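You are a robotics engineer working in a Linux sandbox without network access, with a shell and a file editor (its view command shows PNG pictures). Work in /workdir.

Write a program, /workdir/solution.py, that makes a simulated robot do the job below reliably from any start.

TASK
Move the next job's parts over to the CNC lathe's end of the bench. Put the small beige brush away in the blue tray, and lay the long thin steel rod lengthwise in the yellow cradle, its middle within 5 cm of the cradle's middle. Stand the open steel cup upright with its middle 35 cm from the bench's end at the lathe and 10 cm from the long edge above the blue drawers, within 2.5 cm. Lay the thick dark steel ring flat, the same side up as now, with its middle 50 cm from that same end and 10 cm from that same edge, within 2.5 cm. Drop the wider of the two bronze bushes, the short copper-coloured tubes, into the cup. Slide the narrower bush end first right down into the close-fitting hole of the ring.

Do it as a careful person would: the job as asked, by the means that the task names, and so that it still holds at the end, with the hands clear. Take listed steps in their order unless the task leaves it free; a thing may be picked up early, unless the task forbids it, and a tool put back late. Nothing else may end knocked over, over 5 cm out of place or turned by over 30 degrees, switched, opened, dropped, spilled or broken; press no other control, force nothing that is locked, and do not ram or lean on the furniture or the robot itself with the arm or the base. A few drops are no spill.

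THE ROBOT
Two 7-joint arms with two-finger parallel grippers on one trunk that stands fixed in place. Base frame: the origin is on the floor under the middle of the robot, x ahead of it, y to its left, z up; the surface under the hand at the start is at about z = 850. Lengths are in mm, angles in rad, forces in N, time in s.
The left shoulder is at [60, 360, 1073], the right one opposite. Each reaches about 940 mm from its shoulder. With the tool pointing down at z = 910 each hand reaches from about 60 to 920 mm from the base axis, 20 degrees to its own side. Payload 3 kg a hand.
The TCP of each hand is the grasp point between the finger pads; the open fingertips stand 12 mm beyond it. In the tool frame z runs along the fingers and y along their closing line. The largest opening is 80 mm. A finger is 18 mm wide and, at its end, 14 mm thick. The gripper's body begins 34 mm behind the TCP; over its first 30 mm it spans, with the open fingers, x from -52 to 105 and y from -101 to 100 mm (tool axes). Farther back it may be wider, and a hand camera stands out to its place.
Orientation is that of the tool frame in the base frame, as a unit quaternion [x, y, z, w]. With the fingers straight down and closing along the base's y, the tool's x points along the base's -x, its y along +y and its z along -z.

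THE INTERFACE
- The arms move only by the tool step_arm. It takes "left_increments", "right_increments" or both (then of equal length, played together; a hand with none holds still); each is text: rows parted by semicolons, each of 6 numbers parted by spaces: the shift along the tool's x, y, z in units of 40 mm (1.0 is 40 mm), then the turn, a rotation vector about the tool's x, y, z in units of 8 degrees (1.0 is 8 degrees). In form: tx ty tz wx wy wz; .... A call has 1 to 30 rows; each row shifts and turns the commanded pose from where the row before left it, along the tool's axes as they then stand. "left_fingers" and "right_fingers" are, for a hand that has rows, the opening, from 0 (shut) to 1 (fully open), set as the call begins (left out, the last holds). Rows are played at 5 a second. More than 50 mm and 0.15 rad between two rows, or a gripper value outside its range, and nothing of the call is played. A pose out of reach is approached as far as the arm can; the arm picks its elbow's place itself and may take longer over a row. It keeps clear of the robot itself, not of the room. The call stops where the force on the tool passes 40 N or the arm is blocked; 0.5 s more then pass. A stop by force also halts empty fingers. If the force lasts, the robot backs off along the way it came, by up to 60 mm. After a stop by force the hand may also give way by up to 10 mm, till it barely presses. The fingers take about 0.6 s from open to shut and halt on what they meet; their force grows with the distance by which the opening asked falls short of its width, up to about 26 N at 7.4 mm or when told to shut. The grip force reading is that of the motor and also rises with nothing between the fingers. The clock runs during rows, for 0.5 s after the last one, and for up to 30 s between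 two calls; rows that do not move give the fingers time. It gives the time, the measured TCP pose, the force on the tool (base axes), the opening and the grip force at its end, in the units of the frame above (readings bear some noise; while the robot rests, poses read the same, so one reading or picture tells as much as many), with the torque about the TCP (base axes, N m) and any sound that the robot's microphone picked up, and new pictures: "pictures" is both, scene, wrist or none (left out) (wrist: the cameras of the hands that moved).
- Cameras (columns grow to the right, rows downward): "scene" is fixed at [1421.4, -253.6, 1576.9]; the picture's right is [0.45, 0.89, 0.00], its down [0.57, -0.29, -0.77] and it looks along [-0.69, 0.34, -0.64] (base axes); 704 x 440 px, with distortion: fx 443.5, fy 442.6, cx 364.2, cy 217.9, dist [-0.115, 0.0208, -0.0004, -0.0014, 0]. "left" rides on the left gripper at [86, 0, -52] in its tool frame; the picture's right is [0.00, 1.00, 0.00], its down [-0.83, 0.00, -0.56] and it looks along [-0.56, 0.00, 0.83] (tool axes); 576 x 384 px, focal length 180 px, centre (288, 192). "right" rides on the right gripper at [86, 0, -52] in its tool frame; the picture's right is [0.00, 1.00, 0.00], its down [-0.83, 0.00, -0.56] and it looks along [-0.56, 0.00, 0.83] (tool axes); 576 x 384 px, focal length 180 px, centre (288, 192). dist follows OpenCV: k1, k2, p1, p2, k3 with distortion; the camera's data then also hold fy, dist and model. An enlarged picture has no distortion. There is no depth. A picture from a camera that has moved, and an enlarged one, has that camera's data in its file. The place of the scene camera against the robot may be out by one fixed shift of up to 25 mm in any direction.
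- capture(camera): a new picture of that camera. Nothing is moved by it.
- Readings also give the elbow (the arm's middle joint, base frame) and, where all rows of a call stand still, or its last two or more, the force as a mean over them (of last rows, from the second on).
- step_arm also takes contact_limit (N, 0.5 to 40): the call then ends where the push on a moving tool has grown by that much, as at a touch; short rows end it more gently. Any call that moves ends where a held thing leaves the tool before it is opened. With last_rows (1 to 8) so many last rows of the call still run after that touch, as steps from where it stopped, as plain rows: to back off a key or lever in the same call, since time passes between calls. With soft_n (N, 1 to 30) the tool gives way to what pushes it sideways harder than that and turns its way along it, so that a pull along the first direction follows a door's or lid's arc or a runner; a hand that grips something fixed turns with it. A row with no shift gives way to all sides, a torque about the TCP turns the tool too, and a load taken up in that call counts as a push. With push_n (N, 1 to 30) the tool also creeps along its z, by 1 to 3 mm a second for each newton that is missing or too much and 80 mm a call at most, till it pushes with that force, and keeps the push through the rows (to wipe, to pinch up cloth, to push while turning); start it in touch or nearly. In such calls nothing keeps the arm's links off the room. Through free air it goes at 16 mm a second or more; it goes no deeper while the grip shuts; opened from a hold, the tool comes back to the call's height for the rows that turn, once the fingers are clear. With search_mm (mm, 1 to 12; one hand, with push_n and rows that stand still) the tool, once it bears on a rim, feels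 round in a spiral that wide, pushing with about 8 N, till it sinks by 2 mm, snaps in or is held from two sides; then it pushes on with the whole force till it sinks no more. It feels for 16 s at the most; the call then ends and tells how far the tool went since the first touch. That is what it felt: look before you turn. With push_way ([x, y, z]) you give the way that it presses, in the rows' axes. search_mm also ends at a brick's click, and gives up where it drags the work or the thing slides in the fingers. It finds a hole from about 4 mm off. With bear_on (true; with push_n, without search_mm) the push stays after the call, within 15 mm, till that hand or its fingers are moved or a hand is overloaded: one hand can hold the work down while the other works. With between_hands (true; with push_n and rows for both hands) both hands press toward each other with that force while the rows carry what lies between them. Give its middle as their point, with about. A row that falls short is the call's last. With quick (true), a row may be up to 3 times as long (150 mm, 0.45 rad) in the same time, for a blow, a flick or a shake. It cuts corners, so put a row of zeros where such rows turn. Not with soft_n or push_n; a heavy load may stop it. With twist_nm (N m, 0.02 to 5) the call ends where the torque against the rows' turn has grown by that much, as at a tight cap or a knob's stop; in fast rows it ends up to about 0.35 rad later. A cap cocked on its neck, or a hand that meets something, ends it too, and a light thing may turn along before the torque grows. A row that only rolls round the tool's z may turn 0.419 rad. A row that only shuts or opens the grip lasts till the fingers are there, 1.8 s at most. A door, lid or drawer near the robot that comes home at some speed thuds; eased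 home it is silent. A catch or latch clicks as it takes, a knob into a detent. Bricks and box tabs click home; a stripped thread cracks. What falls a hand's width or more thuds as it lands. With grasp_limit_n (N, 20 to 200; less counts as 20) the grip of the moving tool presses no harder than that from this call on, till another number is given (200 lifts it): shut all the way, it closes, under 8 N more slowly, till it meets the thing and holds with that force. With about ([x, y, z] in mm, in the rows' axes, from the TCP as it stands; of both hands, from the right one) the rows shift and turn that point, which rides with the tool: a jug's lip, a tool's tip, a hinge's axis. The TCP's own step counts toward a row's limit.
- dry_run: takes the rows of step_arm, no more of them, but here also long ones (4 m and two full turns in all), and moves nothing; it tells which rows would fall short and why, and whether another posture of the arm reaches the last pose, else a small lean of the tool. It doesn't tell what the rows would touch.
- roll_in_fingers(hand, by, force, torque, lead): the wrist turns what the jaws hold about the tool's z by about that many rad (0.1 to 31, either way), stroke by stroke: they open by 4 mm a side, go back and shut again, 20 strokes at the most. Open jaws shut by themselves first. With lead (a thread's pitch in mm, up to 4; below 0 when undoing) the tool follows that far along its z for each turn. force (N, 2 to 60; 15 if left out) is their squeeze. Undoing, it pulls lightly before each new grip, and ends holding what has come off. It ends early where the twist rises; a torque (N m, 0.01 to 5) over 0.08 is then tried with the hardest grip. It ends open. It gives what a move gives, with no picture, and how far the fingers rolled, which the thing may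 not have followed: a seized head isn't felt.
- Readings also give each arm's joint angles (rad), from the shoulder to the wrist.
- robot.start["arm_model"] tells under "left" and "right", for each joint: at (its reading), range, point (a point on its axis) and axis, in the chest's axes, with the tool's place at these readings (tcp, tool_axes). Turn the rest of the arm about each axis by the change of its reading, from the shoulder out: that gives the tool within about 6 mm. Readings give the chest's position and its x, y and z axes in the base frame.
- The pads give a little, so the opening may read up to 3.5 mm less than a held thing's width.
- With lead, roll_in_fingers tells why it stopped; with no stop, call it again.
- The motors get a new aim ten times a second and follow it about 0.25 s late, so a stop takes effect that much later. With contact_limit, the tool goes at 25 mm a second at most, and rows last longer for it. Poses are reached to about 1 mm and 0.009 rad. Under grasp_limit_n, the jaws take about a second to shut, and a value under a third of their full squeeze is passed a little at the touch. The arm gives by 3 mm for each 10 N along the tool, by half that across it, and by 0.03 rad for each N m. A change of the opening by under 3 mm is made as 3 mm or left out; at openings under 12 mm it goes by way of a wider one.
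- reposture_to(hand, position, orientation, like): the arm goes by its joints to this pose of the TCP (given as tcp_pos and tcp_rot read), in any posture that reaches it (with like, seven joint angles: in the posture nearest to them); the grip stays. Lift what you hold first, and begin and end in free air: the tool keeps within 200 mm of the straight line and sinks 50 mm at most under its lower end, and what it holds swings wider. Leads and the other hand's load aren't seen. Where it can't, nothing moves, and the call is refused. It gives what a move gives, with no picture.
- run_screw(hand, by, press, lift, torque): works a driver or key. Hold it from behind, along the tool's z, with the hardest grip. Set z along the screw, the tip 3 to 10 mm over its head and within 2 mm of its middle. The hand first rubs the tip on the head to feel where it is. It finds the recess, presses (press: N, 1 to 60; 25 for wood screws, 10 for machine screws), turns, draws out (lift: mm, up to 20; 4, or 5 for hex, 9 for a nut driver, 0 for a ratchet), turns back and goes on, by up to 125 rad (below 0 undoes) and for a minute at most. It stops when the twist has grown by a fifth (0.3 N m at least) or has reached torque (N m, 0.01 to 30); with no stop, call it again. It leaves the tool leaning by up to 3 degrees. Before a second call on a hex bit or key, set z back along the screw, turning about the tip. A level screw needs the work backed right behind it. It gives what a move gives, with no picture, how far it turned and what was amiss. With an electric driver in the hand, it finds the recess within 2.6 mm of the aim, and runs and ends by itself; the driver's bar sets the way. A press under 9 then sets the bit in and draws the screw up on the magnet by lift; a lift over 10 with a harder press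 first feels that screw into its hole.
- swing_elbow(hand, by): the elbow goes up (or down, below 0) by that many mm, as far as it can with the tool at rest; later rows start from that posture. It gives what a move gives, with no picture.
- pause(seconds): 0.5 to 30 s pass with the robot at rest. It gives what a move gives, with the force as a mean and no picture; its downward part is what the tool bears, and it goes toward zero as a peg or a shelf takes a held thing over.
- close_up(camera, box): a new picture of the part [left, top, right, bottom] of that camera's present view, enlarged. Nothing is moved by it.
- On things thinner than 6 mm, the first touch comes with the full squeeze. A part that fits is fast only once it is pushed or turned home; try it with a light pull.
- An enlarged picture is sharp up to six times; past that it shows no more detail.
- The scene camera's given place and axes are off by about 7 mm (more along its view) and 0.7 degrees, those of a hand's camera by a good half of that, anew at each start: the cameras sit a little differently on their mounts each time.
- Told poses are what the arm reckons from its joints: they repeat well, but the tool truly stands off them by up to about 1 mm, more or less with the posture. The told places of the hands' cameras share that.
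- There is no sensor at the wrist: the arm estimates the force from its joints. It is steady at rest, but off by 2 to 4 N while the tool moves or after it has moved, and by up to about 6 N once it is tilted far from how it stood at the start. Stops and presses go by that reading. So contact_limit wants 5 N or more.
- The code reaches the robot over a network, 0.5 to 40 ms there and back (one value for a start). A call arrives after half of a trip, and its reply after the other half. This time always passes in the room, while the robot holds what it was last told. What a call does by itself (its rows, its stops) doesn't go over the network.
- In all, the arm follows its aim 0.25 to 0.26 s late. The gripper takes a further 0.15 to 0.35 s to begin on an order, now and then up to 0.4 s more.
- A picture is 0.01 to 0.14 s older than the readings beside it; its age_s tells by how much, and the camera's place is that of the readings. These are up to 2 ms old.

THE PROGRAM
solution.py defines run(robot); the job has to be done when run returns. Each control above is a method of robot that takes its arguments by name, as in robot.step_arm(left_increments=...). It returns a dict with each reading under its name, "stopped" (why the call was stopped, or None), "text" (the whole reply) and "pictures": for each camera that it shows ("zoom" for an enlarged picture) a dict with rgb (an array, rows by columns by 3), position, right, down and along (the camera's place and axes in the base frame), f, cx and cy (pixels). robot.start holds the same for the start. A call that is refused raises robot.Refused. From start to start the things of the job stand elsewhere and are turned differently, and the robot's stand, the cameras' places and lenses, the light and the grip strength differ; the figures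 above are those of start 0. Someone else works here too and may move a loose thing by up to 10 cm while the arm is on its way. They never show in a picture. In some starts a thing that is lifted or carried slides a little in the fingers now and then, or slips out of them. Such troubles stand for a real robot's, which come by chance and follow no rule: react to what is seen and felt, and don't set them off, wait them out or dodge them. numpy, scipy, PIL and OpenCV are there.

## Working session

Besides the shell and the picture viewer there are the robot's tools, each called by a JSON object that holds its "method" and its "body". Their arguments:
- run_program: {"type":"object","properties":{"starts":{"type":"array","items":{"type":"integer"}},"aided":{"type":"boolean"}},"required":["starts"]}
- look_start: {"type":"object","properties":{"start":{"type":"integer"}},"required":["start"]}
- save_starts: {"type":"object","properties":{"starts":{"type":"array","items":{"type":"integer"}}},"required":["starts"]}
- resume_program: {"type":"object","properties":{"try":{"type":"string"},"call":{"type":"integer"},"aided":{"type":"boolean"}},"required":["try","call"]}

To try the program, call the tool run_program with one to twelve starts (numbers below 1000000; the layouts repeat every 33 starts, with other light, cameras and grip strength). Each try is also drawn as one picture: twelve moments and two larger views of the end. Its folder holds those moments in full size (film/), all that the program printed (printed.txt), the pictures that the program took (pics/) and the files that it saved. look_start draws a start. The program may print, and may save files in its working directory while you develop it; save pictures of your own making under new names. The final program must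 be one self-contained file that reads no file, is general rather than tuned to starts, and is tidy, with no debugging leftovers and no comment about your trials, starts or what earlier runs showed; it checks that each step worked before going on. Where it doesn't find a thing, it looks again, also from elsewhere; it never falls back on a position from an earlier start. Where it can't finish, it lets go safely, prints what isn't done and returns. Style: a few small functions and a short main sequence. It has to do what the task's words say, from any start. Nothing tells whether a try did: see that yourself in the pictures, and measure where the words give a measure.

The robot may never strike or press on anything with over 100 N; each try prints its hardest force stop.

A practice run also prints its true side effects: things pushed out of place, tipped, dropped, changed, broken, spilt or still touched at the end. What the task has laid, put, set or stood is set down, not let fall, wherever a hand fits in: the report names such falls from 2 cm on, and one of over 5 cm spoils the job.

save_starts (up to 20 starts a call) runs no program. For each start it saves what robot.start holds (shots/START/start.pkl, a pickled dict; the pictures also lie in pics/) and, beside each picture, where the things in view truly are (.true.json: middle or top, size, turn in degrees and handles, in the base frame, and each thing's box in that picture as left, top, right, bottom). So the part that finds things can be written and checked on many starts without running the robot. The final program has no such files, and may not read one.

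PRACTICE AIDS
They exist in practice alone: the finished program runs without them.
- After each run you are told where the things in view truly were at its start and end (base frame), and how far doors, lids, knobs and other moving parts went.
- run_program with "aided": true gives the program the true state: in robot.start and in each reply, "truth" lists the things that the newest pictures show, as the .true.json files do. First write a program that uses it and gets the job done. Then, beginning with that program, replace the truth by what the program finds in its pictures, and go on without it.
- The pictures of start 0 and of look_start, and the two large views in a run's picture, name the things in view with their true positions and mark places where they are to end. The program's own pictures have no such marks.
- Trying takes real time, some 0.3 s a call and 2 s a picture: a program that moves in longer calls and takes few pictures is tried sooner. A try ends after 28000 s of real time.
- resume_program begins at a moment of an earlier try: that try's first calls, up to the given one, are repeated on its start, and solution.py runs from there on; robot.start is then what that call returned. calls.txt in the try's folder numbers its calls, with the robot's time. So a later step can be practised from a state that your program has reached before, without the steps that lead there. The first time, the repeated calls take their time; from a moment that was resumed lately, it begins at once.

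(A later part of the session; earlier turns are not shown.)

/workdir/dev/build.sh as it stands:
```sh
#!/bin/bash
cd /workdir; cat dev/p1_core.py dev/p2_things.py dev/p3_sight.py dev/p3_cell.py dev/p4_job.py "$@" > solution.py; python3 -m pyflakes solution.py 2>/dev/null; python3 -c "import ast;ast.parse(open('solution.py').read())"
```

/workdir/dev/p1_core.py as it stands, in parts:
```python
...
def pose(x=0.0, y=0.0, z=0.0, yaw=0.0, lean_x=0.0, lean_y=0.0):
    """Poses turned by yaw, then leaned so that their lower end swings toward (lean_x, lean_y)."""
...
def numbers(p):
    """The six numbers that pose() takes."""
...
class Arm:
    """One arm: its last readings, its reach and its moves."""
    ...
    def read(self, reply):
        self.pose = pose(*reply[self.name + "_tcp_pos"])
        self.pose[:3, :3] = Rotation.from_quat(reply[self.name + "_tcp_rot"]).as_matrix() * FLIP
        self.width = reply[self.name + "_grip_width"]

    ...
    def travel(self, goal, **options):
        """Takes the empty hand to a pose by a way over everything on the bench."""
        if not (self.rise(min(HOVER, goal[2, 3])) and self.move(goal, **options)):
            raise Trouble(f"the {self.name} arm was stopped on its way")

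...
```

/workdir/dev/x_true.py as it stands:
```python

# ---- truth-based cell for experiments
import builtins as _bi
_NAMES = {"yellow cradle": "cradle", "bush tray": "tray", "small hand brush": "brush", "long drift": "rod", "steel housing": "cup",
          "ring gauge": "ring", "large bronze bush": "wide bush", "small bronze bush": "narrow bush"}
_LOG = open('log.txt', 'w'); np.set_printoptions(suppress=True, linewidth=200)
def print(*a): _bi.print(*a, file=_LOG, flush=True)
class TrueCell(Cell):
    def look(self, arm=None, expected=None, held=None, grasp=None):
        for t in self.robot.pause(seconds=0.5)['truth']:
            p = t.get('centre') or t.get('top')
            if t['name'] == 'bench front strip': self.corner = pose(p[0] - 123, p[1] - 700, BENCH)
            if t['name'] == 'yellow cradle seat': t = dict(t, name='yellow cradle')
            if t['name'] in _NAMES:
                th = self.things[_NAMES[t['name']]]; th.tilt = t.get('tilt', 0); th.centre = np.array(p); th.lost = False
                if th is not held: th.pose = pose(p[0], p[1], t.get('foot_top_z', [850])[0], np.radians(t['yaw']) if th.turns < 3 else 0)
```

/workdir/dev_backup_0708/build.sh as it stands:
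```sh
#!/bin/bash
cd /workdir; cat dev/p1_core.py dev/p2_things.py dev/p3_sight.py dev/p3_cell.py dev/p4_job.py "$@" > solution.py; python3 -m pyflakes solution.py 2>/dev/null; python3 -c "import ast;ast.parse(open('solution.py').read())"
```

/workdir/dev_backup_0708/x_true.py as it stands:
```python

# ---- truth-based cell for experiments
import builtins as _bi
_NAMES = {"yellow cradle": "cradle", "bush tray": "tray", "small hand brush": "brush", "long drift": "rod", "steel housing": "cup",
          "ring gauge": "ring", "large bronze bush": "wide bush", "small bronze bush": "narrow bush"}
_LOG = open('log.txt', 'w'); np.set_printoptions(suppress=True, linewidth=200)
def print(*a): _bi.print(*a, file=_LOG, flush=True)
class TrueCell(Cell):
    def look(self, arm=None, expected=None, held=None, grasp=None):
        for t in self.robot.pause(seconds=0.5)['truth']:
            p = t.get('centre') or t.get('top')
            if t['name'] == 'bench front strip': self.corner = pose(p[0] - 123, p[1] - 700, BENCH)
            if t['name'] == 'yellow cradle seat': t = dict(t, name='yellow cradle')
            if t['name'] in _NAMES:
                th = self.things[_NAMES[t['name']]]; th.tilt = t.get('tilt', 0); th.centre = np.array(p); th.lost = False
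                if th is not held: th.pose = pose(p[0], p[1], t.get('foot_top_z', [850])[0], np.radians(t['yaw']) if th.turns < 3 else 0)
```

```bash
cd /workdir && cat runs/020_start75/log.txt | grep -v "force\|moment\|chest\|width" | cut -c1-330; ls runs/020_start75/pics
```

```text
t: 407.4
left_tcp_pos: [639.4, -97.4, 931.1]
left_tcp_rot: [0.372, 0.917, -0.056, 0.13]
left_joint angles: [2.855, -1.471, -1.581, 1.559, -1.604, 1.309, 0.518]
left_elbow: [385.1, 368.8, 1103.0]
left hand out of reach, approached as far as the arm can: row 1 (row 1: joint 1 at its end (1 is at the shoulder); short by 20.0 mm and 0.0 rad)
right_tcp_pos: [339.6, -359.0, 1131.1]
right_tcp_rot: [0.002, 1.0, 0.0, 0.0]
right_joint angles: [0.342, -0.953, -0.255, 2.676, -0.209, 1.407, 0.23]
right_elbow: [-132.1, -450.0, 1320.9]
left joints allow a turn about the tool's z of: [4.014, -1.396]
214_left.json
214_left.png
215_scene.json
215_scene.png
```

```bash
cd /workdir && cat > dev/x_probe.py <<'E'

def run(robot):
    import pickle
    rng = np.random.default_rng(1); arm = Arm(robot, 'left'); Arm(robot, 'right').travel(pose(340, -360, 1130))
    def J(tag):
        r = robot.pause(seconds=0.5); print(tag, numbers(arm.pose)[[0, 1, 3]].round(1), np.round(r['left_joint angles'], 1), np.round(r['left_elbow']))
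    T = [[(630, 420, 1090, 0), (640, 150, 1000, 1.1), (630, 150, 1090, -0.3), (640, 150, 1000, -1.7)], [(590, 50, 980, -1.5), (900, 190, 980, -.2)], [(600, 370, 980, -1), (580, 60, 980, -1)], [(700, 210, 980, -.5), (620, -250, 980, -.8)]]
    for mode, rest in (('plain', pose(340, 360, 1130)), ('reset', pose(340, 360, 1130)), ('wide', pose(480, 450, 1130))):
        print(mode)
        for k, seq in enumerate(T):
            for t in seq: arm.travel(pose(*t))
            J(' work'); arm.travel(rest); J(' rest')
            if mode == 'reset' or k == 3:
                t0 = robot.pause(seconds=0.5)['t']
                try:
                    r = robot.reposture_to(hand='left', position=list(rest[:3, 3]), orientation=[0, 1, 0, 0], like=[0, -0.9, 0, 2.6, 0, 1.4, 0]); arm.read(r); J(' reset %.1f s' % (r['t'] - t0))
                except robot.Refused as e: print('refused', e)
E
dev/build.sh dev/x_true.py dev/x_probe.py
```

```text
(no output)
```

{"method": "run_program", "body": {"starts": [75]}}

```text
start 75: the program ran to its end; ended at 195 s after 85 calls; force stops 0; side effects: none; picture: runs/021_start75/film.png
truly, at the start (base frame, mm): small hand brush middle [790.0, -200.0, 877.0], turned 0.0 degrees; bush tray top [957.0, 199.0, 854.0], turned -106.0 degrees; long drift middle [592.0, 391.0, 858.0], turned 119.0 degrees; yellow cradle seat top [790.0, -200.0, 877.0], turned -90.0 degrees; steel housing middle [565.0, -93.0, 880.0], turned 168.0 degrees; bench front strip top [645.0, 100.0, 850.0], turned -90.0 degrees; ring gauge middle [684.0, 49.0, 862.0], turned -163.0 degrees; large bronze bush middle [699.0, 214.0, 867.0], turned 97.0 degrees; small bronze bush middle [603.0, 188.0, 867.0], turned 50.0 degrees; ring gauge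 bore top [684.0, 49.0, 850.0], turned -163.0 degrees; work light switch middle [610.0, -607.0, 1208.0], turned to 30.0 degrees (shut -30.0, open 30.0); lathe emergency stop middle [440.0, -595.0, 1205.0], slid to 0.0 (shut 0.0, open 7.0); turret index button middle [600.0, -612.0, 1078.0], slid to -0.0 (shut 0.0, open 4.0); spindle jog button middle [500.0, -612.0, 1078.0], slid to -0.0 (shut 0.0, open 4.0); yellow cradle middle [790.0, -200.0, 881.0], turned -90.0 degrees; chuck button middle [700.0, -612.0, 1078.0], slid to -0.0 (shut 0.0, open 4.0)
truly, at the end (base frame, mm): small hand brush middle [790.0, -200.0, 877.0], turned 0.0 degrees; bush tray top [957.0, 199.0, 854.0], turned -106.0 degrees; long drift middle [592.0, 391.0, 858.0], turned 119.0 degrees; yellow cradle seat top [790.0, -200.0, 877.0], turned -90.0 degrees; steel housing middle [565.0, -93.0, 880.0], turned 168.0 degrees; bench front strip top [645.0, 100.0, 850.0], turned -90.0 degrees; ring gauge middle [684.0, 49.0, 862.0], turned -163.0 degrees; large bronze bush middle [699.0, 214.0, 867.0], turned 97.0 degrees; small bronze bush middle [603.0, 188.0, 867.0], turned 50.0 degrees; ring gauge bore top [684.0, 49.0, 850.0], turned -163.0 degrees; lube button middle [400.0, -612.0, 1078.0], slid to -0.0 (shut 0.0, open 4.0); lathe emergency stop middle [440.0, -595.0, 1205.0], slid to 0.0 (shut 0.0, open 7.0); spindle jog button middle [500.0, -612.0, 1078.0], slid to -0.0 (shut 0.0, open 4.0); turret index button middle [600.0, -612.0, 1078.0], slid to -0.0 (shut 0.0, open 4.0); work light switch middle [610.0, -607.0, 1208.0], turned to 30.0 degrees (shut -30.0, open 30.0); chuck button middle [700.0, -612.0, 1078.0], slid to -0.0 (shut 0.0, open 4.0)
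truly, parts that move: work light switch turns from -30 (shut) to 30 (open) degrees: 30 at the start, 30 to 30 on the way, 30 at the end; lathe emergency stop slides from 0 (shut) to 7 (open) mm: 0 at the start, 0 to 0 on the way, 0 at the end; turret index button slides from 0 (shut) to 4 (open) mm: -0 at the start, -0 to -0 on the way, -0 at the end; spindle jog button slides from 0 (shut) to 4 (open) mm: -0 at the start, -0 to -0 on the way, -0 at the end; chuck button slides from 0 (shut) to 4 (open) mm: -0 at the start, -0 to -0 on the way, -0 at the end; left bench drawer slides from 0 (shut) to 400 (open) mm: 0 at the start, 0 to 0 on the way, 0 at the end; right bench drawer slides from 0 (shut) to 400 (open) mm: 0 at the start, 0 to 0 on the way, 0 at the end; lube button slides from 0 (shut) to 4 (open) mm: -0 at the start, -0 to -0 on the way, -0 at the end
```

```bash
cd /workdir && cat runs/021_start75/log.txt | tr -s ' ' | cut -c1-200
```

```text
plain
 work [640.7 150.1 -1.7] [ 0. 0.3 0.3 1.9 -0.1 1. -1.3] [ 225. 328. 1353.]
 rest [339.7 360.5 -0. ] [-0.3 -0.9 0.2 2.7 0.2 1.4 -0.2] [-135. 293. 1326.]
 work [833.3 160.3 -0.5] [ 0.2 1.2 0.2 0.4 -0.2 1.5 -0.2] [ 373. 280. 1121.]
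 rest [338.9 359.9 0. ] [-0.1 -0.9 0.1 2.7 0.1 1.4 -0.1] [-141. 335. 1329.]
 work [580.2 60.4 -1. ] [ 0.4 0.3 0.2 2. -0. 0.9 -0.4] [ 204. 291. 1358.]
 rest [339.3 359.4 0. ] [ 0. -0.9 -0. 2.7 -0. 1.4 0. ] [-142. 370. 1330.]
 work [ 624.5 -205.5 -0.8] [ 0.7 1.2 0.2 0.5 -0.1 1.5 0. ] [ 289. 133. 1126.]
 rest [338.8 359.4 -0. ] [ 0.3 -1. -0.2 2.7 -0.2 1.4 0.2] [-135. 444. 1321.]
 reset 1.4 s [340.2 359.6 -0. ] [-0. -0.9 0. 2.7 0. 1.4 -0. ] [-140. 356. 1331.]
reset
 work [639.7 150. -1.7] [ 0.1 0.3 0.3 1.9 -0.1 1. -1.3] [ 222. 325. 1354.]
 rest [339.1 358.7 -0. ] [-0.2 -0.9 0.2 2.7 0.1 1.4 -0.1] [-138. 302. 1326.]
 reset 1.1 s [340. 360.3 -0. ] [-0. -0.9 0. 2.7 0. 1.4 -0. ] [-141. 354. 1330.]
 work [833.1 160.3 -0.5] [ 0.3 1.1 -0. 0.5 0. 1.5 -0.2] [ 371. 279. 1131.]
 rest [339.5 360.8 -0. ] [ 0.1 -0.9 -0.1 2.7 -0.1 1.4 0.1] [-139. 395. 1330.]
 reset 1.0 s [339.7 359.9 -0. ] [-0. -0.9 0. 2.7 0. 1.4 -0. ] [-140. 357. 1331.]
 work [579. 59.4 -1. ] [ 0.4 0.3 0.1 2. -0. 0.9 -0.5] [ 200. 286. 1359.]
 rest [341.2 360.7 -0. ] [ 0.1 -0.9 -0.1 2.7 -0.1 1.4 0.1] [-138. 392. 1331.]
 reset 1.0 s [340.1 360. -0. ] [-0. -0.9 0. 2.7 0. 1.4 -0. ] [-140. 358. 1331.]
 work [ 627.7 -201.8 -0.8] [ 0.7 1.2 0.2 0.5 -0.1 1.5 0. ] [ 290. 135. 1127.]
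 rest [342.1 361.1 -0. ] [ 0.3 -0.9 -0.2 2.7 -0.2 1.4 0.2] [-134. 431. 1326.]
 reset 1.2 s [339.7 360. -0. ] [-0. -0.9 0. 2.7 0. 1.4 -0. ] [-141. 359. 1330.]
wide
 work [639.6 149.7 -1.7] [ 0.1 0.3 0.3 1.9 -0.1 1. -1.3] [ 223. 324. 1354.]
 rest [480.4 451.1 -0. ] [-0.3 -0.4 0. 2.3 0. 1.2 -0.2] [ 16. 344. 1396.]
 work [833.5 160.4 -0.5] [ 0.2 1.1 0.1 0.5 -0.1 1.5 -0.2] [ 372. 281. 1131.]
 rest [480.9 450.5 -0. ] [-0.1 -0.4 -0.1 2.3 -0. 1.2 -0.2] [ 12. 359. 1396.]
 work [580. 59.7 -1. ] [ 0.3 0.3 0.2 2. -0.1 0.9 -0.4] [ 204. 292. 1358.]
 rest [479.7 450.7 0. ] [-0.1 -0.4 -0.1 2.3 -0.1 1.2 -0.2] [ 11. 368. 1396.]
 work [ 628.4 -201. -0.8] [ 0.7 1.2 0.2 0.4 -0.1 1.5 0. ] [ 291. 134. 1121.]
 rest [481.8 449.4 -0. ] [ 0.1 -0.4 -0.3 2.3 -0.1 1.2 -0.1] [ 8. 393. 1394.]
 reset 0.9 s [480.6 450.1 0. ] [ 0.2 -0.4 -0.4 2.3 -0.2 1.2 -0.1] [ 6. 403. 1392.]
```

```bash
cd /workdir/dev; wc -l p1_core.py p2_things.py p3_sight.py p3_cell.py p4_job.py hooks.py; cat build.sh; cat p1_core.py
```

```text
  156 p1_core.py
  258 p2_things.py
  235 p3_sight.py
  187 p3_cell.py
  275 p4_job.py
   74 hooks.py
 1185 total
#!/bin/bash
cd /workdir; cat dev/p1_core.py dev/p2_things.py dev/p3_sight.py dev/p3_cell.py dev/p4_job.py "$@" > solution.py; python3 -m pyflakes solution.py 2>/dev/null; python3 -c "import ast;ast.parse(open('solution.py').read())"
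"""Moves the next job's parts to the lathe's end of the bench.

Lengths are in mm, angles in rad. A pose is a 4 x 4 matrix in the base frame. A hand's pose is
that of its TCP with z up from the fingers and x away from its camera.
"""
from contextlib import suppress
from dataclasses import dataclass, field, replace
from itertools import product

import cv2
import numpy as np
from scipy.ndimage import gaussian_filter1d
from scipy.optimize import least_squares
from scipy.sparse.csgraph import dijkstra
from scipy.spatial import KDTree
from scipy.spatial.transform import Rotation

BENCH = 850.0            # height of the bench top
HOVER = 980.0            # height of an empty hand that travels
FLIP = np.array([-1.0, 1.0, -1.0])      # from a hand's axes to its tool's axes


class Trouble(Exception):
    """A step did not work."""


# ---------------------------------------------------------------- poses

def pose(x=0.0, y=0.0, z=0.0, yaw=0.0, lean_x=0.0, lean_y=0.0):
    """Poses turned by yaw, then leaned so that their lower end swings toward (lean_x, lean_y)."""
    x, y, z, yaw, lean_x, lean_y = np.broadcast_arrays(x, y, z, yaw, lean_x, lean_y)
    zero = np.zeros(x.size)
    turn = (Rotation.from_rotvec(np.c_[lean_y.ravel(), -lean_x.ravel(), zero])
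            * Rotation.from_rotvec(np.c_[zero, zero, yaw.ravel()]))
    out = np.tile(np.eye(4), (x.size, 1, 1))
    out[:, :3, :3], out[:, :3, 3] = turn.as_matrix(), np.c_[x.ravel(), y.ravel(), z.ravel()]
    return out.reshape(x.shape + (4, 4))


def poses(*values):
    """The poses for all combinations of the given values."""
    return pose(*np.array(list(product(*map(np.atleast_1d, values))), float).T)


def numbers(p):
    """The six numbers that pose() takes."""
    swing = -p[..., :2, 2]
    size = np.linalg.norm(swing, axis=-1, keepdims=True)
    lean = swing * np.arctan2(size, p[..., 2, 2:3]) / np.maximum(size, 1e-9)
    yaw = np.arctan2(p[..., 1, 0] - p[..., 0, 1], p[..., 0, 0] + p[..., 1, 1])
    return np.concatenate([p[..., :3, 3], yaw[..., None], lean], -1)


def apply(p, points):
    return points @ np.swapaxes(p[..., :3, :3], -1, -2) + p[..., None, :3, 3]


def raised(p, by):
    return pose(z=by) @ p


def apart(p, q):
    """The distance of two poses along the bench."""
    return np.linalg.norm(p[..., :2, 3] - q[..., :2, 3], axis=-1)


def wrap(angle):
    return (angle + np.pi) % (2 * np.pi) - np.pi


def grid(*values):
    return np.array(list(product(*map(np.atleast_1d, values))), float)


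# ---------------------------------------------------------------- arms

class Arm:
    """One arm: its last readings, its reach and its moves."""
    STRETCH, WRIST_UP, WRIST_BACK = 719.0, 207.0, 88.0

    def __init__(self, robot, name):
        self.robot, self.name = robot, name
        self.side = 1 if name == "left" else -1
        self.shoulder = np.add(robot.start["chest position"], robot.start["arm_model"][name]["point"][0])
        self.rest = pose(340, self.side * 360, 1130)
        self.camera_error = np.zeros(6)
        self.gripped = None     # the width of what the fingers have shut on
        self.read(robot.start)

    def read(self, reply):
        self.pose = pose(*reply[self.name + "_tcp_pos"])
        self.pose[:3, :3] = Rotation.from_quat(reply[self.name + "_tcp_rot"]).as_matrix() * FLIP
        self.width = reply[self.name + "_grip_width"]

    def spare_reach(self, p):
        way = apply(p, np.array([[0, 0, self.WRIST_UP]]))[..., 0, :] - self.shoulder
        up = (way * p[..., :3, 2]).sum(-1)
        out = np.sqrt((way ** 2).sum(-1) - up ** 2)
        return self.STRETCH - np.hypot(out - self.WRIST_BACK, up)

    def wrist(self, p):
        """The yaw at the middle of the last joint's range, and how far the pose is turned from it."""
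        n = numbers(p)
        middle = np.arctan2(n[..., 1] - self.shoulder[1], n[..., 0] - self.shoulder[0]) - self.side * np.pi / 4
        return middle, wrap(n[..., 3] - middle)

    def play(self, rows, opening=None, **options):
        options[self.name + "_increments"] = ";".join(" ".join(f"{v:.5f}" for v in row) for row in rows)
        if opening is not None:
            options[self.name + "_fingers"], self.gripped = opening / 80, None
        reply = self.robot.step_arm(**options)
        self.read(reply)
        return not reply["stopped"]

    def move(self, goal, step=48.0, **options):
        """Goes straight to a pose, easing in and out; tells whether it got there with no stop."""
        ends = np.array([self.pose, goal])
        first, last = np.c_[numbers(ends)[:, :3], sum(self.wrist(ends)), numbers(ends)[:, 4:]]
        way = last - first
        count = int(1.5 * max(np.linalg.norm(way[:3]) / step, np.linalg.norm(way[3:]) / 0.145)) + 2
        s = np.linspace(0, 1, count + 1)
        return self.follow(pose(*(first + np.outer(s * s * (3 - 2 * s), way)).T), **options)

    def follow(self, path, **options):
        steps = np.linalg.inv(path[:-1]) @ path[1:]
        turns = np.degrees(Rotation.from_matrix(steps[:, :3, :3]).as_rotvec())
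        rows = np.c_[steps[:, :3, 3] * FLIP / 40, turns * FLIP / 8]
        return all(self.play(rows[i:i + 30], **options) for i in range(0, len(rows), 30))

    def rise(self, height, **options):
        by = height - self.pose[2, 3]
        return by < 3 or self.move(raised(self.pose, by), step=20, **options)

    def travel(self, goal, **options):
        """Takes the empty hand to a pose by a way over everything on the bench."""
        if not (self.rise(min(HOVER, goal[2, 3])) and self.move(goal, **options)):
            raise Trouble(f"the {self.name} arm was stopped on its way")

    def grip(self, opening):
        self.play(np.zeros((4, 6)), opening)
        self.gripped = None if opening else self.width

    def holds(self):
        return self.gripped is not None and self.width > max(self.gripped - 5, 4)


def hand_points(opening):
    """Points on the underside of a hand with its fingers at this opening."""
    half = opening / 2
    finger = np.r_[grid([-9, 0, 9], [half, half + 7, half + 14], -12),
                   grid([-10, 10], half + 19, 13), grid([-10, 10], half + 24, 22)]
    body = np.r_[grid([-20, 0, 20], np.linspace(-101, 101, 21), 34), grid([-28, 28], np.linspace(-100, 100, 9), 95)]
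    block = grid([29, 40, 52], [-17, 0, 17], 44)
    camera = np.r_[grid(-90, [-22, 0, 22], 46), grid([-106, -72, -50], [-22, 0, 22], 62)]
    return np.r_[finger, finger * [1, -1, 1], body, block, camera]
```

```bash
cd /workdir/dev; cat p2_things.py
```

```text
# ---------------------------------------------------------------- things

@dataclass(eq=False)
class Thing:
    """A thing on the bench. Its own origin is the middle of its foot, its own x its long way."""
    name: str
    blocks: list                    # what it takes up: x, y, half length, half width, rounding, height
    turns: int = 2                  # in how many turns about z it looks the same
    floor: float = 0.0              # height of the floor on which it bears other things
    width: float = 0.0              # between the shut fingers
    opening: float = 0.0            # of the fingers that go round it
    lift: float = 25.0              # how far it keeps over everything when it is carried
    grasps: list = field(default_factory=list)      # the hand's pose in the thing's frame, and its cost
    pose: np.ndarray = None         # where it was last seen or put
    seen_from: float = np.inf       # how far off the camera was that gave this pose
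    lost: bool = True               # whether it has to be looked for
    settled: bool = True            # whether it left the hand as it was meant to
    blocked: list = field(default_factory=list)     # the poses that a hand could not get down to
    track: list = field(default_factory=list)       # its sightings since it last moved

    def turned(self, p):
        """For each pose, all those that look the same."""
        return p[..., None, :, :] @ pose(yaw=np.arange(self.turns) * 2 * np.pi / self.turns)

    def top(self):
        return np.array([[0.0, 0.0, self.blocks[0][5]]])

    def box(self):
        _, _, a, b, _, height = self.blocks[0]
        return grid([-a, a], [-b, b], [0, height])

    def footprint(self):
        _, _, a, b, rounding, _ = self.blocks[0]
        if rounding >= a:
            return circle(a, 0, 24)
        return grid(np.linspace(-a, a, int(a / 4)), [-b, 0, b], 0)


def circle(radius, z, count):
    angle = np.arange(count) * 2 * np.pi / count
    return np.c_[radius * np.cos(angle), radius * np.sin(angle), np.full(count, float(z))]


def grasps(along, across, height, leans, rolls=(0,), lean_cost=0.08):
    """Grasps with the middle of the pads at the given places, leaned by so many degrees."""
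    found = []
    for x, y, lean, roll in grid(along, across, leans, rolls):
        hand = pose(x, y, height, 0, np.radians(lean), np.radians(roll)) @ pose(z=3.5)
        lowest = apply(hand, hand_points(40))[:, 2].min()
        if lowest > -6:
            cost = lean_cost * abs(lean) + abs(roll) + ((x - np.mean(along)) / 30) ** 2
            found.append((raised(hand, max(0, 2 - lowest)), cost))
    return found


def round_thing(name, radius, height, **rest):
    return Thing(name, [(0, 0, radius, radius, radius, height)], turns=24, **rest)


def make_things():
    leans = (0, -8, 8, -16, 16)
    walls = [(0, s * 58.5, 85, 1.5, 0, 30) for s in (-1, 1)] + [(s * 83.5, 0, 1.5, 60, 0, 30) for s in (-1, 1)]
    wedges = [(a * 130, b * y, 20, half, 0, top) for a, b in product((-1, 1), repeat=2)
              for y, half, top in ((54, 31, 28), (64, 21, 45), (74, 11, 62))]
    return [
        Thing("cradle", [(0, 0, 150, 85, 0, 10)] + wedges, floor=10),
        Thing("tray", [(0, 0, 85, 60, 0, 4)] + walls, floor=4),
        Thing("brush", [(0, 0, 47.5, 18, 0, 34)], width=36, opening=56,
              grasps=grasps((-26, -13, 0, 13, 26), 0, 25, (0, -12, 12, -22, 22, 30, 38))),
        Thing("rod", [(0, 0, 150, 9, 0, 16)], turns=1, width=17, opening=40, lift=45,
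              grasps=[(g @ pose(yaw=yaw), cost) for g, cost in grasps(-28, 0, 8, (0, -14, 14), (0, -7, 7))
                      for yaw in (0, np.pi)]),
        round_thing("cup", 35, 60, floor=8, width=70, opening=80, lift=40, grasps=grasps(0, 0, 37, leans, lean_cost=0.5)),
        round_thing("ring", 40, 25, width=26, opening=39, grasps=grasps(0, (-26.6, 26.6), 16, leans, lean_cost=0.5)),
        round_thing("wide bush", 20, 35, width=39, opening=58, grasps=grasps(0, 0, 27, leans, lean_cost=0.5)),
        round_thing("narrow bush", 16, 35, width=31.5, opening=50,
                    grasps=grasps(0, 0, 26.5, leans, lean_cost=3) + [(pose(z=41.5), 60)]),
    ]


# ---------------------------------------------------------------- planning

PLACES = {"cup": pose(100, 350), "ring": pose(100, 500)}      # from the long edge and from the lathe's end
RELAY_COST = 10


@dataclass
class Goal:
    """Where a thing is to go."""
    thing: Thing
    sites: callable                 # gives the poses that will do, with their costs
    reached: callable = None
    host: Thing = None              # what takes the thing up
    deliver: callable = None        # how it gets there, unless it is plainly set down
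    first: "Goal" = None            # what has to hold before


def near_parts(points, things):
    """For each part of the things: its top, the sets of points that come near it, and how far beside it they are."""
    flat = points[..., :2].astype(np.float32)
    middles = flat.mean(1)
    spread = np.linalg.norm(flat - middles[:, None], axis=-1).max(initial=0)
    for thing in things:
        for x, y, a, b, rounding, height in thing.blocks:
            block = (thing.pose @ pose(x, y)).astype(np.float32)
            near = np.linalg.norm(middles - block[:2, 3], axis=1) < spread + np.hypot(a, b) + 60
            out = np.abs((flat[near] - block[:2, 3]) @ block[:2, :2]) - np.float32([a, b]) + rounding
            yield block[2, 3] + height, near, np.hypot(*np.maximum(out, 0).transpose(2, 0, 1)) - rounding


def clearance(points, things, floor):
    """For each set of points, how near it comes to those parts of the things that stand over a floor."""
    least = np.full(len(points), 60.0)
    for top, near, beside in near_parts(points, things):
        if top > floor + 1:
            least[near] = np.minimum(least[near], np.maximum(beside, points[near, :, 2] - top).min(1))
    return least


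def climb(points, things):
    """For each set of points, how far it has to rise to get over the things that are under or close beside it."""
    most = np.zeros(len(points))
    for top, near, beside in near_parts(points, things):
        most[near] = np.maximum(most[near], (top - points[near, :, 2] - 2 * np.maximum(beside - 18, 0)).max(1))
    return most


def squeeze(room, least, ample):
    """A cost that grows as room gets short."""
    return np.where(room < least, np.inf, 10 * (np.maximum(ample - room, 0) / (ample - least)) ** 2)


def hover_over(hand):
    return raised(hand, np.maximum(HOVER - hand[..., 2, 3], 60))


def hand_costs(arm, thing, grasp, sites, others):
    """For each site of the thing, the best pose of a hand that has it in this grasp, and its cost."""
    hands = thing.turned(sites) @ grasp
    turn = arm.wrist(hands)[1]
    cost = (squeeze(np.minimum(arm.spare_reach(hands), arm.spare_reach(hover_over(hands)) + 4), 8, 40)
            + squeeze(2.86 - np.abs(turn), 0.15, 0.6) + 0.3 * np.abs(turn - arm.side * np.pi / 4))
    for blocked in thing.blocked:
        cost += 15 * (np.abs(hands - blocked)[..., :3, :] < [0.4, 0.4, 0.4, 10]).all((-1, -2))
    able = np.isfinite(cost)
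    room = clearance(apply(hands[able], hand_points(thing.opening)), others, sites[:, 2, 3].min())
    cost[able] += squeeze(room, 4, 22)
    best = np.arange(len(sites)), cost.argmin(1)
    return hands[best], cost[best]


def best_moves(arm, thing, fixed, fixed_costs, sites, others):
    """For each site, the best move of one arm between it and one of the fixed sites: cost, grasp, hand."""
    best = [(np.inf, None, None)] * len(sites)
    for grasp, grasp_cost in thing.grasps:
        hands, costs = hand_costs(arm, thing, grasp, fixed, others)
        i = (costs + fixed_costs).argmin()
        if np.isfinite(costs[i]):
            totals = grasp_cost + costs[i] + fixed_costs[i] + hand_costs(arm, thing, grasp, sites, others)[1]
            best = [old if old[0] <= total else (total, grasp, hands[i]) for old, total in zip(best, totals)]
    return best


def with_room(thing, sites, costs, others, least, ample):
    """Those sites that leave room round the thing, the best first, with their costs."""
    room = clearance(apply(sites, thing.footprint()), others, sites[:, 2, 3].min())
    costs = costs + squeeze(room, least, ample)
    order = np.argsort(costs)[:np.isfinite(costs).sum()]
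    return sites[order], costs[order]


def free_sites(cell, thing):
    """Places on the bare bench between the arms."""
    yaws = 0 if thing.turns > 2 else np.radians(np.arange(0, 360 // thing.turns, 15))
    sites = poses(cell.corner[0, 3] + np.arange(50, 280, 20), np.arange(-200, 201, 20), BENCH, yaws)
    sites = sites[np.min([apart(sites, cell.corner @ place) for place in PLACES.values()], axis=0) > 110]
    costs = (sites[:, 1, 3] / 150) ** 2 + ((sites[:, 0, 3] - cell.corner[0, 3] - 120) / 100) ** 2
    far = np.max([np.linalg.norm(sites[:, :2, 3] - arm.shoulder[:2], axis=1) for arm in cell.arms], axis=0)
    sites, costs = with_room(thing, sites, costs + squeeze(820 - far, 0, 60), cell.others(thing), 8, 45)
    return sites[:250], costs[:250]


def plan(cell, goal):
    """The next move toward a goal, or None: the arm, its grasp, its pose at the thing, and the goal of this move."""
    thing = goal.thing
    others, here = cell.others(thing), thing.pose[None]
    sites, costs = goal.sites()
    if not len(sites):
        return None
    options = []
    for arm in cell.arms:
        moves = best_moves(arm, thing, here, np.zeros(1), sites, others)
        options += [(cost + extra, arm, grasp, hand, goal) for (cost, grasp, hand), extra in zip(moves, costs)]
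    spots, spot_costs = free_sites(cell, thing)
    if min(option[0] for option in options) > RELAY_COST and len(spots):
        onward = np.min([[move[0] for move in best_moves(arm, thing, sites, costs, spots, others)]
                         for arm in cell.arms], axis=0) + spot_costs
        relay = Goal(thing, lambda: with_room(thing, spots, onward, cell.others(thing), 8, 12))
        for arm in cell.arms:
            moves = best_moves(arm, thing, here, np.zeros(1), spots, others)
            options += [(cost + extra + RELAY_COST, arm, grasp, hand, relay)
                        for (cost, grasp, hand), extra in zip(moves, onward)]
    cost, *move = min(options, key=lambda option: option[0])
    return move if np.isfinite(cost) else None


def aside(cell, thing):
    return Goal(thing, lambda: free_sites(cell, thing))


def plan_clearing(cell, goal):
    """The next move of a loose thing that is in the way of a goal."""
    for other in cell.others(goal.thing):
        if other.grasps and other is not goal.host:
            kept, other.pose = other.pose, None
            helps = plan(cell, goal)
            other.pose = kept
            move = helps and plan(cell, aside(cell, other))
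            if move:
                return move
    raise Trouble(f"no hand can bring the {goal.thing.name} to its place")


def best_landing(cell, arm, grasp, goal):
    """The pose in which the hand sets down what it holds."""
    sites, costs = goal.sites()
    if len(sites):
        hands, hand_cost = hand_costs(arm, goal.thing, grasp, sites, cell.others(goal.thing))
        total = costs + hand_cost + 0.3 * np.abs(arm.wrist(hands)[1] - arm.wrist(arm.pose)[1])
        if np.isfinite(total.min()):
            return hands[total.argmin()]
    raise Trouble(f"the {goal.thing.name} cannot be set down")



def route(cell, arm, thing, grasp, goal):
    """The poses on the bench by which a held thing gets to a goal, round other things rather than over them."""
    ends, size = np.array([arm.pose, goal]), np.array([20, 20, 0.25])
    first, last = numbers(ends @ np.linalg.inv(grasp))
    way = np.r_[last[:2] - first[:2], np.diff(sum(arm.wrist(ends)))] / size
    nodes = np.r_[[np.zeros(3), way], grid(*(np.arange(min(0, w) - 7, max(0, w) + 8) for w in way.round()))]
    x, y, yaw = (first[[0, 1, 3]] + nodes * size).T
    sites = pose(x, y, BENCH, yaw)
    hands = raised(sites @ grasp, 70)
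    cost = (1 + (climb(apply(sites, thing.footprint()), cell.others(thing)) / (thing.lift / 2)) ** 3
            + (np.maximum(np.abs(x - cell.corner[0, 3] - 250) - 170, 0) / 12) ** 3
            + 1000 * ((arm.spare_reach(hands) < 8) | (np.abs(arm.wrist(hands)[1]) > 2.7)))
    graph = KDTree(nodes).sparse_distance_matrix(KDTree(nodes), 1.8, output_type="coo_matrix")
    graph.data *= cost[graph.row] + cost[graph.col]
    onward, path = dijkstra(graph, indices=1, return_predecessors=True)[1], [0]
    while path[-1] != 1:
        path.append(onward[path[-1]])
    run = np.r_[0, np.cumsum(np.linalg.norm(np.diff(nodes[path], axis=0), axis=1) + 0.001)]
    at = np.arange(-2, run[-1] + 2.5, 0.5)
    offsets = np.array([np.interp(at, run, values) for values in nodes[path].T]).T
    x, y, yaw = (first[[0, 1, 3]] + gaussian_filter1d(offsets, 1.5, axis=0, mode="nearest") * size).T
    return pose(x, y, BENCH, yaw, *np.linspace(first[4:], last[4:], len(at)).T)
```

```bash
cd /workdir/dev; cat p4_job.py
```

```text
# ---------------------------------------------------------------- handling

def lower(arm, goal, step=4.0, force=6):
    """Goes down till it touches; gives how far it stays over the goal."""
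    for _ in range(3):
        height = arm.pose[2, 3]
        if arm.move(goal, step, contact_limit=force) or height - arm.pose[2, 3] < 2:
            break
    return arm.pose[2, 3] - goal[2, 3]


def aim(cell, arm, thing, hand):
    """Looks at a thing; gives the pose to take it in, or None if things no longer lie as planned."""
    planned = thing.pose
    cell.look(arm, thing)
    moved = thing.pose @ np.linalg.inv(planned)
    room = clearance(apply(moved @ hand[None], hand_points(thing.opening)), cell.others(thing), thing.pose[2, 3])[0]
    if thing.lost or apart(thing.pose, planned) > 20 or abs(numbers(moved)[3]) > 0.2 or room < 3:
        return None
    return moved @ hand


def approach(cell, arm, thing, hand):
    """Comes down over a thing, and aims from high up and again from close by."""
    cell.go(arm, hover_over(hand), opening=thing.opening)
    hand = aim(cell, arm, thing, hand)
    if hand is not None:
        arm.move(raised(hand, 45), step=20, contact_limit=10)
        return aim(cell, arm, thing, hand)


def lifted(hand, grasp, lift):
    """The hand's pose with the foot of what it holds so far over the bench."""
    return raised(hand, BENCH + lift - (hand @ np.linalg.inv(grasp))[..., 2, 3])


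def take(cell, arm, thing, grasp, hand):
    if not arm.move(raised(hand, 40), contact_limit=10) or lower(arm, hand, step=6) > 3:
        thing.blocked.append(hand)
        raise Trouble(f"the hand does not get down to the {thing.name}")
    arm.grip(0)
    if abs(arm.width - thing.width) > 5:
        arm.grip(thing.opening)
        raise Trouble(f"the {thing.name} is not between the fingers")
    thing.settled = False
    if thing.name == "rod" and arm.move(lifted(hand, grasp, 100), step=15) and not cell.view(arm).rod_is_level(arm.pose):
        lower(arm, hand, step=6)
        let_go(arm, thing)
        raise Trouble("the rod hangs askew")


def haul(cell, arm, thing, grasp, goal):
    """Carries a thing slowly to a pose of the hand, and no higher than what lies along its way asks for."""
    way = route(cell, arm, thing, grasp, goal) @ grasp
    points = np.r_[apply(np.linalg.inv(grasp), thing.footprint()), hand_points(thing.width)]
    heights = way[:, 2, 3] + thing.lift + climb(apply(way, points), cell.others(thing))
    heights[[0, -1]] = np.maximum(heights[[0, -1]], [arm.pose[2, 3], goal[2, 3]])
    rows = np.arange(len(way))
    way[:, 2, 3] = (heights - 7 * np.abs(rows - rows[:, None])).max(1)
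    if not (arm.holds() and arm.rise(way[0, 2, 3]) and arm.follow(np.r_[[arm.pose], way[1:]]) and arm.holds()):
        raise Trouble(f"the {thing.name} was lost on the way")


def carry(cell, arm, grasp, goal, landing=best_landing):
    """Brings what the hand holds over its best site, as it looks from there; gives the hand's pose at the site."""
    for looks in range(4):
        hand = landing(cell, arm, grasp, goal)
        if looks and apart(hand, arm.pose) < 10 and np.abs(hand - arm.pose)[:3, :3].max() < 0.3:
            break
        haul(cell, arm, goal.thing, grasp, lifted(hand, grasp, 75 if goal.host else 0))
        cell.look(arm, goal.host, goal.thing, grasp)
        if goal.host and goal.host.lost or goal.first and not goal.first.reached():
            raise Trouble(f"the {goal.host.name} is not where it was")
    return hand


def let_go(arm, thing):
    thing.settled = arm.holds()
    arm.grip(min(thing.opening, thing.width + 12))


def set_down(cell, arm, grasp, goal):
    hand = carry(cell, arm, grasp, goal)
    arm.move(raised(hand, 25), step=15, contact_limit=10)
    gap = lower(arm, raised(hand, -4), step=3)
    print('   set down gap', round(gap - 4, 1))
    if gap > 20 or not arm.holds():
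        raise Trouble(f"the {goal.thing.name} was not set down")
    let_go(arm, goal.thing)


def drop_in(cell, arm, grasp, goal):
    hand = carry(cell, arm, grasp, goal)
    if lower(arm, raised(hand, -14)) > 9 or not arm.holds():
        raise Trouble(f"the {goal.thing.name} does not go in")
    let_go(arm, goal.thing)


def dipped(side, shift, depth, lean=22):
    """The narrow bush in the frame of the hole's mouth, leaned by so many degrees about one edge of its foot."""
    return pose(0, side * (16 + shift), -depth) @ pose(lean_y=-side * np.radians(lean)) @ pose(0, -side * 16)


def best_dip(cell, arm, grasp, goal):
    """The cost of dipping the bush into its hole, the hand's upright pose at the mouth, and the side to lean to."""
    options = []
    for side in (1, -1):
        leaned = dipped(side, 5, 0) @ grasp
        hands, costs = hand_costs(arm, goal.thing, leaned, goal.sites()[0], cell.others(goal.thing))
        options.append((costs[0], hands[0] @ np.linalg.inv(leaned) @ grasp, side))
    return min(options, key=lambda option: option[0])


def dip(arm, bush, grasp, mouth, side):
    """Feels for the ring's face, dips the bush's edge into the hole and rights the bush against the hole's side;
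    gives how deep it then goes in."""
    arm.move(mouth @ dipped(side, 8, -14) @ grasp, step=15, contact_limit=10)
    face = lower(arm, mouth @ dipped(side, 8, 6) @ grasp, step=1.5) - 6
    if not -4 < face < 9:
        bush.blocked.append(mouth @ dipped(side, 5, 0) @ grasp)
        raise Trouble("the ring's face is not felt")
    mouth = raised(mouth, face)
    rows, *keys = np.transpose([(0, 8, 0, 22), (1, 8, -4, 22), (4, -7, -4, 22), (8, -7, 3.4, 22), (14, 2.5, 3.4, 22),
                                (27, 4.5, 3.4, 0), (30, 4.5, 5.4, 0)])
    arm.follow(mouth @ dipped(side, *(np.interp(np.arange(31), rows, key) for key in keys)) @ grasp)
    depth = 15 - lower(arm, raised(arm.pose, (mouth @ grasp)[2, 3] - 15 - arm.pose[2, 3]), step=3)
    print('   slide face', round(face, 1), 'depth', round(depth, 1), 'side', side)
    return depth


def slide_in(cell, arm, grasp, goal):
    mouth = carry(cell, arm, grasp, goal, lambda *args: best_dip(*args)[1]) @ np.linalg.inv(grasp)
    cost, _, side = best_dip(cell, arm, grasp, goal)
    if not np.isfinite(cost) or dip(arm, goal.thing, grasp, mouth, side) < 1.7 and arm.holds():
        raise Trouble("the narrow bush does not go in")
    let_go(arm, goal.thing)
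    press_home(arm, BENCH + goal.thing.top()[0, 2] + 12)
    goal.thing.settled = True


def press_home(arm, height):
    """Presses on the bush with the fingertips, crosswise by turns, till the hand gets down to this height."""
    for force in (20, 20, 30, 30):
        x, y, _, yaw = numbers(arm.pose)[:4]
        hand = pose(x, y, height, yaw - np.sign(arm.wrist(arm.pose)[1]) * np.pi / 2)
        arm.rise(height + 32)
        arm.move(raised(hand, 32), opening=6)
        gap = lower(arm, raised(hand, -4), step=3, force=force) - 4
        print('   press', round(gap, 1))
        if gap < 2.5:
            return
        if gap > 24:
            break
    raise Trouble("the narrow bush does not go right down")


def put_aside(cell, arm, thing, grasp):
    """Lets go safely of what the hand holds."""
    with suppress(Trouble):
        set_down(cell, arm, grasp, aside(cell, thing))
    if arm.holds():
        lower(arm, lifted(arm.pose, grasp, -4))
        let_go(arm, thing)


def shift(cell, arm, grasp, hand, goal):
    """Makes one planned move of a thing, and looks where it has come to."""
    thing = goal.thing
    print(thing.name, arm.name, 'direct' if goal.reached else 'relay', numbers(hand).round(2), numbers(grasp).round(2))
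    hand = approach(cell, arm, thing, hand)
    if hand is None or goal.reached and goal.reached() and thing.settled:
        print('   replan')
        return
    try:
        take(cell, arm, thing, grasp, hand)
        (goal.deliver or set_down)(cell, arm, grasp, goal)
    except Trouble as trouble:
        print(f"Trying again, as {trouble}.")
        if arm.holds():
            put_aside(cell, arm, thing, grasp)
    cell.expect(thing, arm.pose @ np.linalg.inv(grasp))
    arm.rise(HOVER)
    arm.grip(thing.opening)
    cell.look(arm, thing)


def bring(cell, goal):
    """Moves a thing, from hand to hand where it must, till it is seen at its goal; gives the number of moves."""
    for moves in range(12):
        if goal.first:
            bring(cell, goal.first)
        for thing in filter(None, (goal.host, goal.thing)):
            cell.find(thing)
        move = None if goal.reached() and goal.thing.settled else plan(cell, goal)
        if goal.reached() and not move:
            return moves
        shift(cell, *(move or plan_clearing(cell, goal)))
    raise Trouble(f"the {goal.thing.name} does not get to its place")


# ---------------------------------------------------------------- the job

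def within(thing, host):
    """The numbers of a thing's pose in another one's frame."""
    return numbers(np.linalg.inv(host.pose) @ thing.pose)


def brush_in_tray(cell, brush, tray):
    def sites():
        local = poses(np.arange(-54, 55, 9), np.arange(-32, 33, 8), tray.floor, np.radians(np.arange(0, 180, 12)))
        local = local[(np.abs(apply(local, brush.footprint())[..., :2]) < [82, 57]).all((1, 2))]
        return with_room(brush, tray.pose @ local, apart(local, pose()) / 50, cell.others(brush), 5, 14)

    def reached():
        x, y = within(brush, tray)[:2]
        return abs(x) < 66 and abs(y) < 42
    return Goal(brush, sites, reached, tray)


def rod_in_cradle(rod, cradle):
    def sites():
        along, roll = grid((0, 7, 14, 21), np.radians((0, -5, 5, -10, 10, -16, 16))).T
        local = pose(along, 0, cradle.floor + 8, 0, 0, roll) @ pose(z=-8)
        return np.concatenate(cradle.turned(cradle.pose)[:, None] @ local), np.tile(abs(along - 7) / 10 + 12 * abs(roll), 2)

    def reached():
        x, y, _, yaw = within(rod, cradle)[:4]
        return np.hypot(x, y) < 38 and abs(y) < 18 and abs(np.sin(yaw)) < 0.1
    return Goal(rod, sites, reached, cradle)


def on_its_place(cell, thing):
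    place, play = cell.corner @ PLACES[thing.name], poses((-6, 0, 6), (-6, 0, 6))
    return Goal(thing, lambda: with_room(thing, place @ play, apart(play, pose()), cell.others(thing), 3, 10),
                lambda: apart(thing.pose, place) < 17)


def bush_in(cell, bush, host, deliver):
    return Goal(bush, lambda: (raised(host.pose, host.top()[0, 2])[None], np.zeros(1)),
                lambda: apart(bush.pose, host.pose) < 14 and bush.pose[2, 3] < BENCH + 9,
                host, deliver, on_its_place(cell, host))


def work(cell):
    """Goes through the job, and again till a fresh look shows all of it done; gives what isn't done."""
    cradle, tray, brush, rod, cup, ring, wide, narrow = cell.things.values()
    goals = [brush_in_tray(cell, brush, tray), rod_in_cradle(rod, cradle), on_its_place(cell, cup),
             on_its_place(cell, ring), bush_in(cell, wide, cup, drop_in), bush_in(cell, narrow, ring, slide_in)]
    for again in range(4):
        moves, troubles = 0, []
        for goal in goals:
            goal.thing.lost |= again > 0
            try:
                moves += bring(cell, goal)
            except Trouble as trouble:
                troubles.append(trouble)
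        if not moves:
            break
    return troubles


def run(robot):
    cell = Cell(robot)
    try:
        cell.survey()
        troubles = work(cell)
    except (Trouble, robot.Refused) as trouble:
        troubles = [trouble]
    for trouble in troubles:
        print("Not done:", trouble)
    for arm in cell.arms:
        with suppress(Trouble, robot.Refused):
            arm.travel(arm.rest)
```

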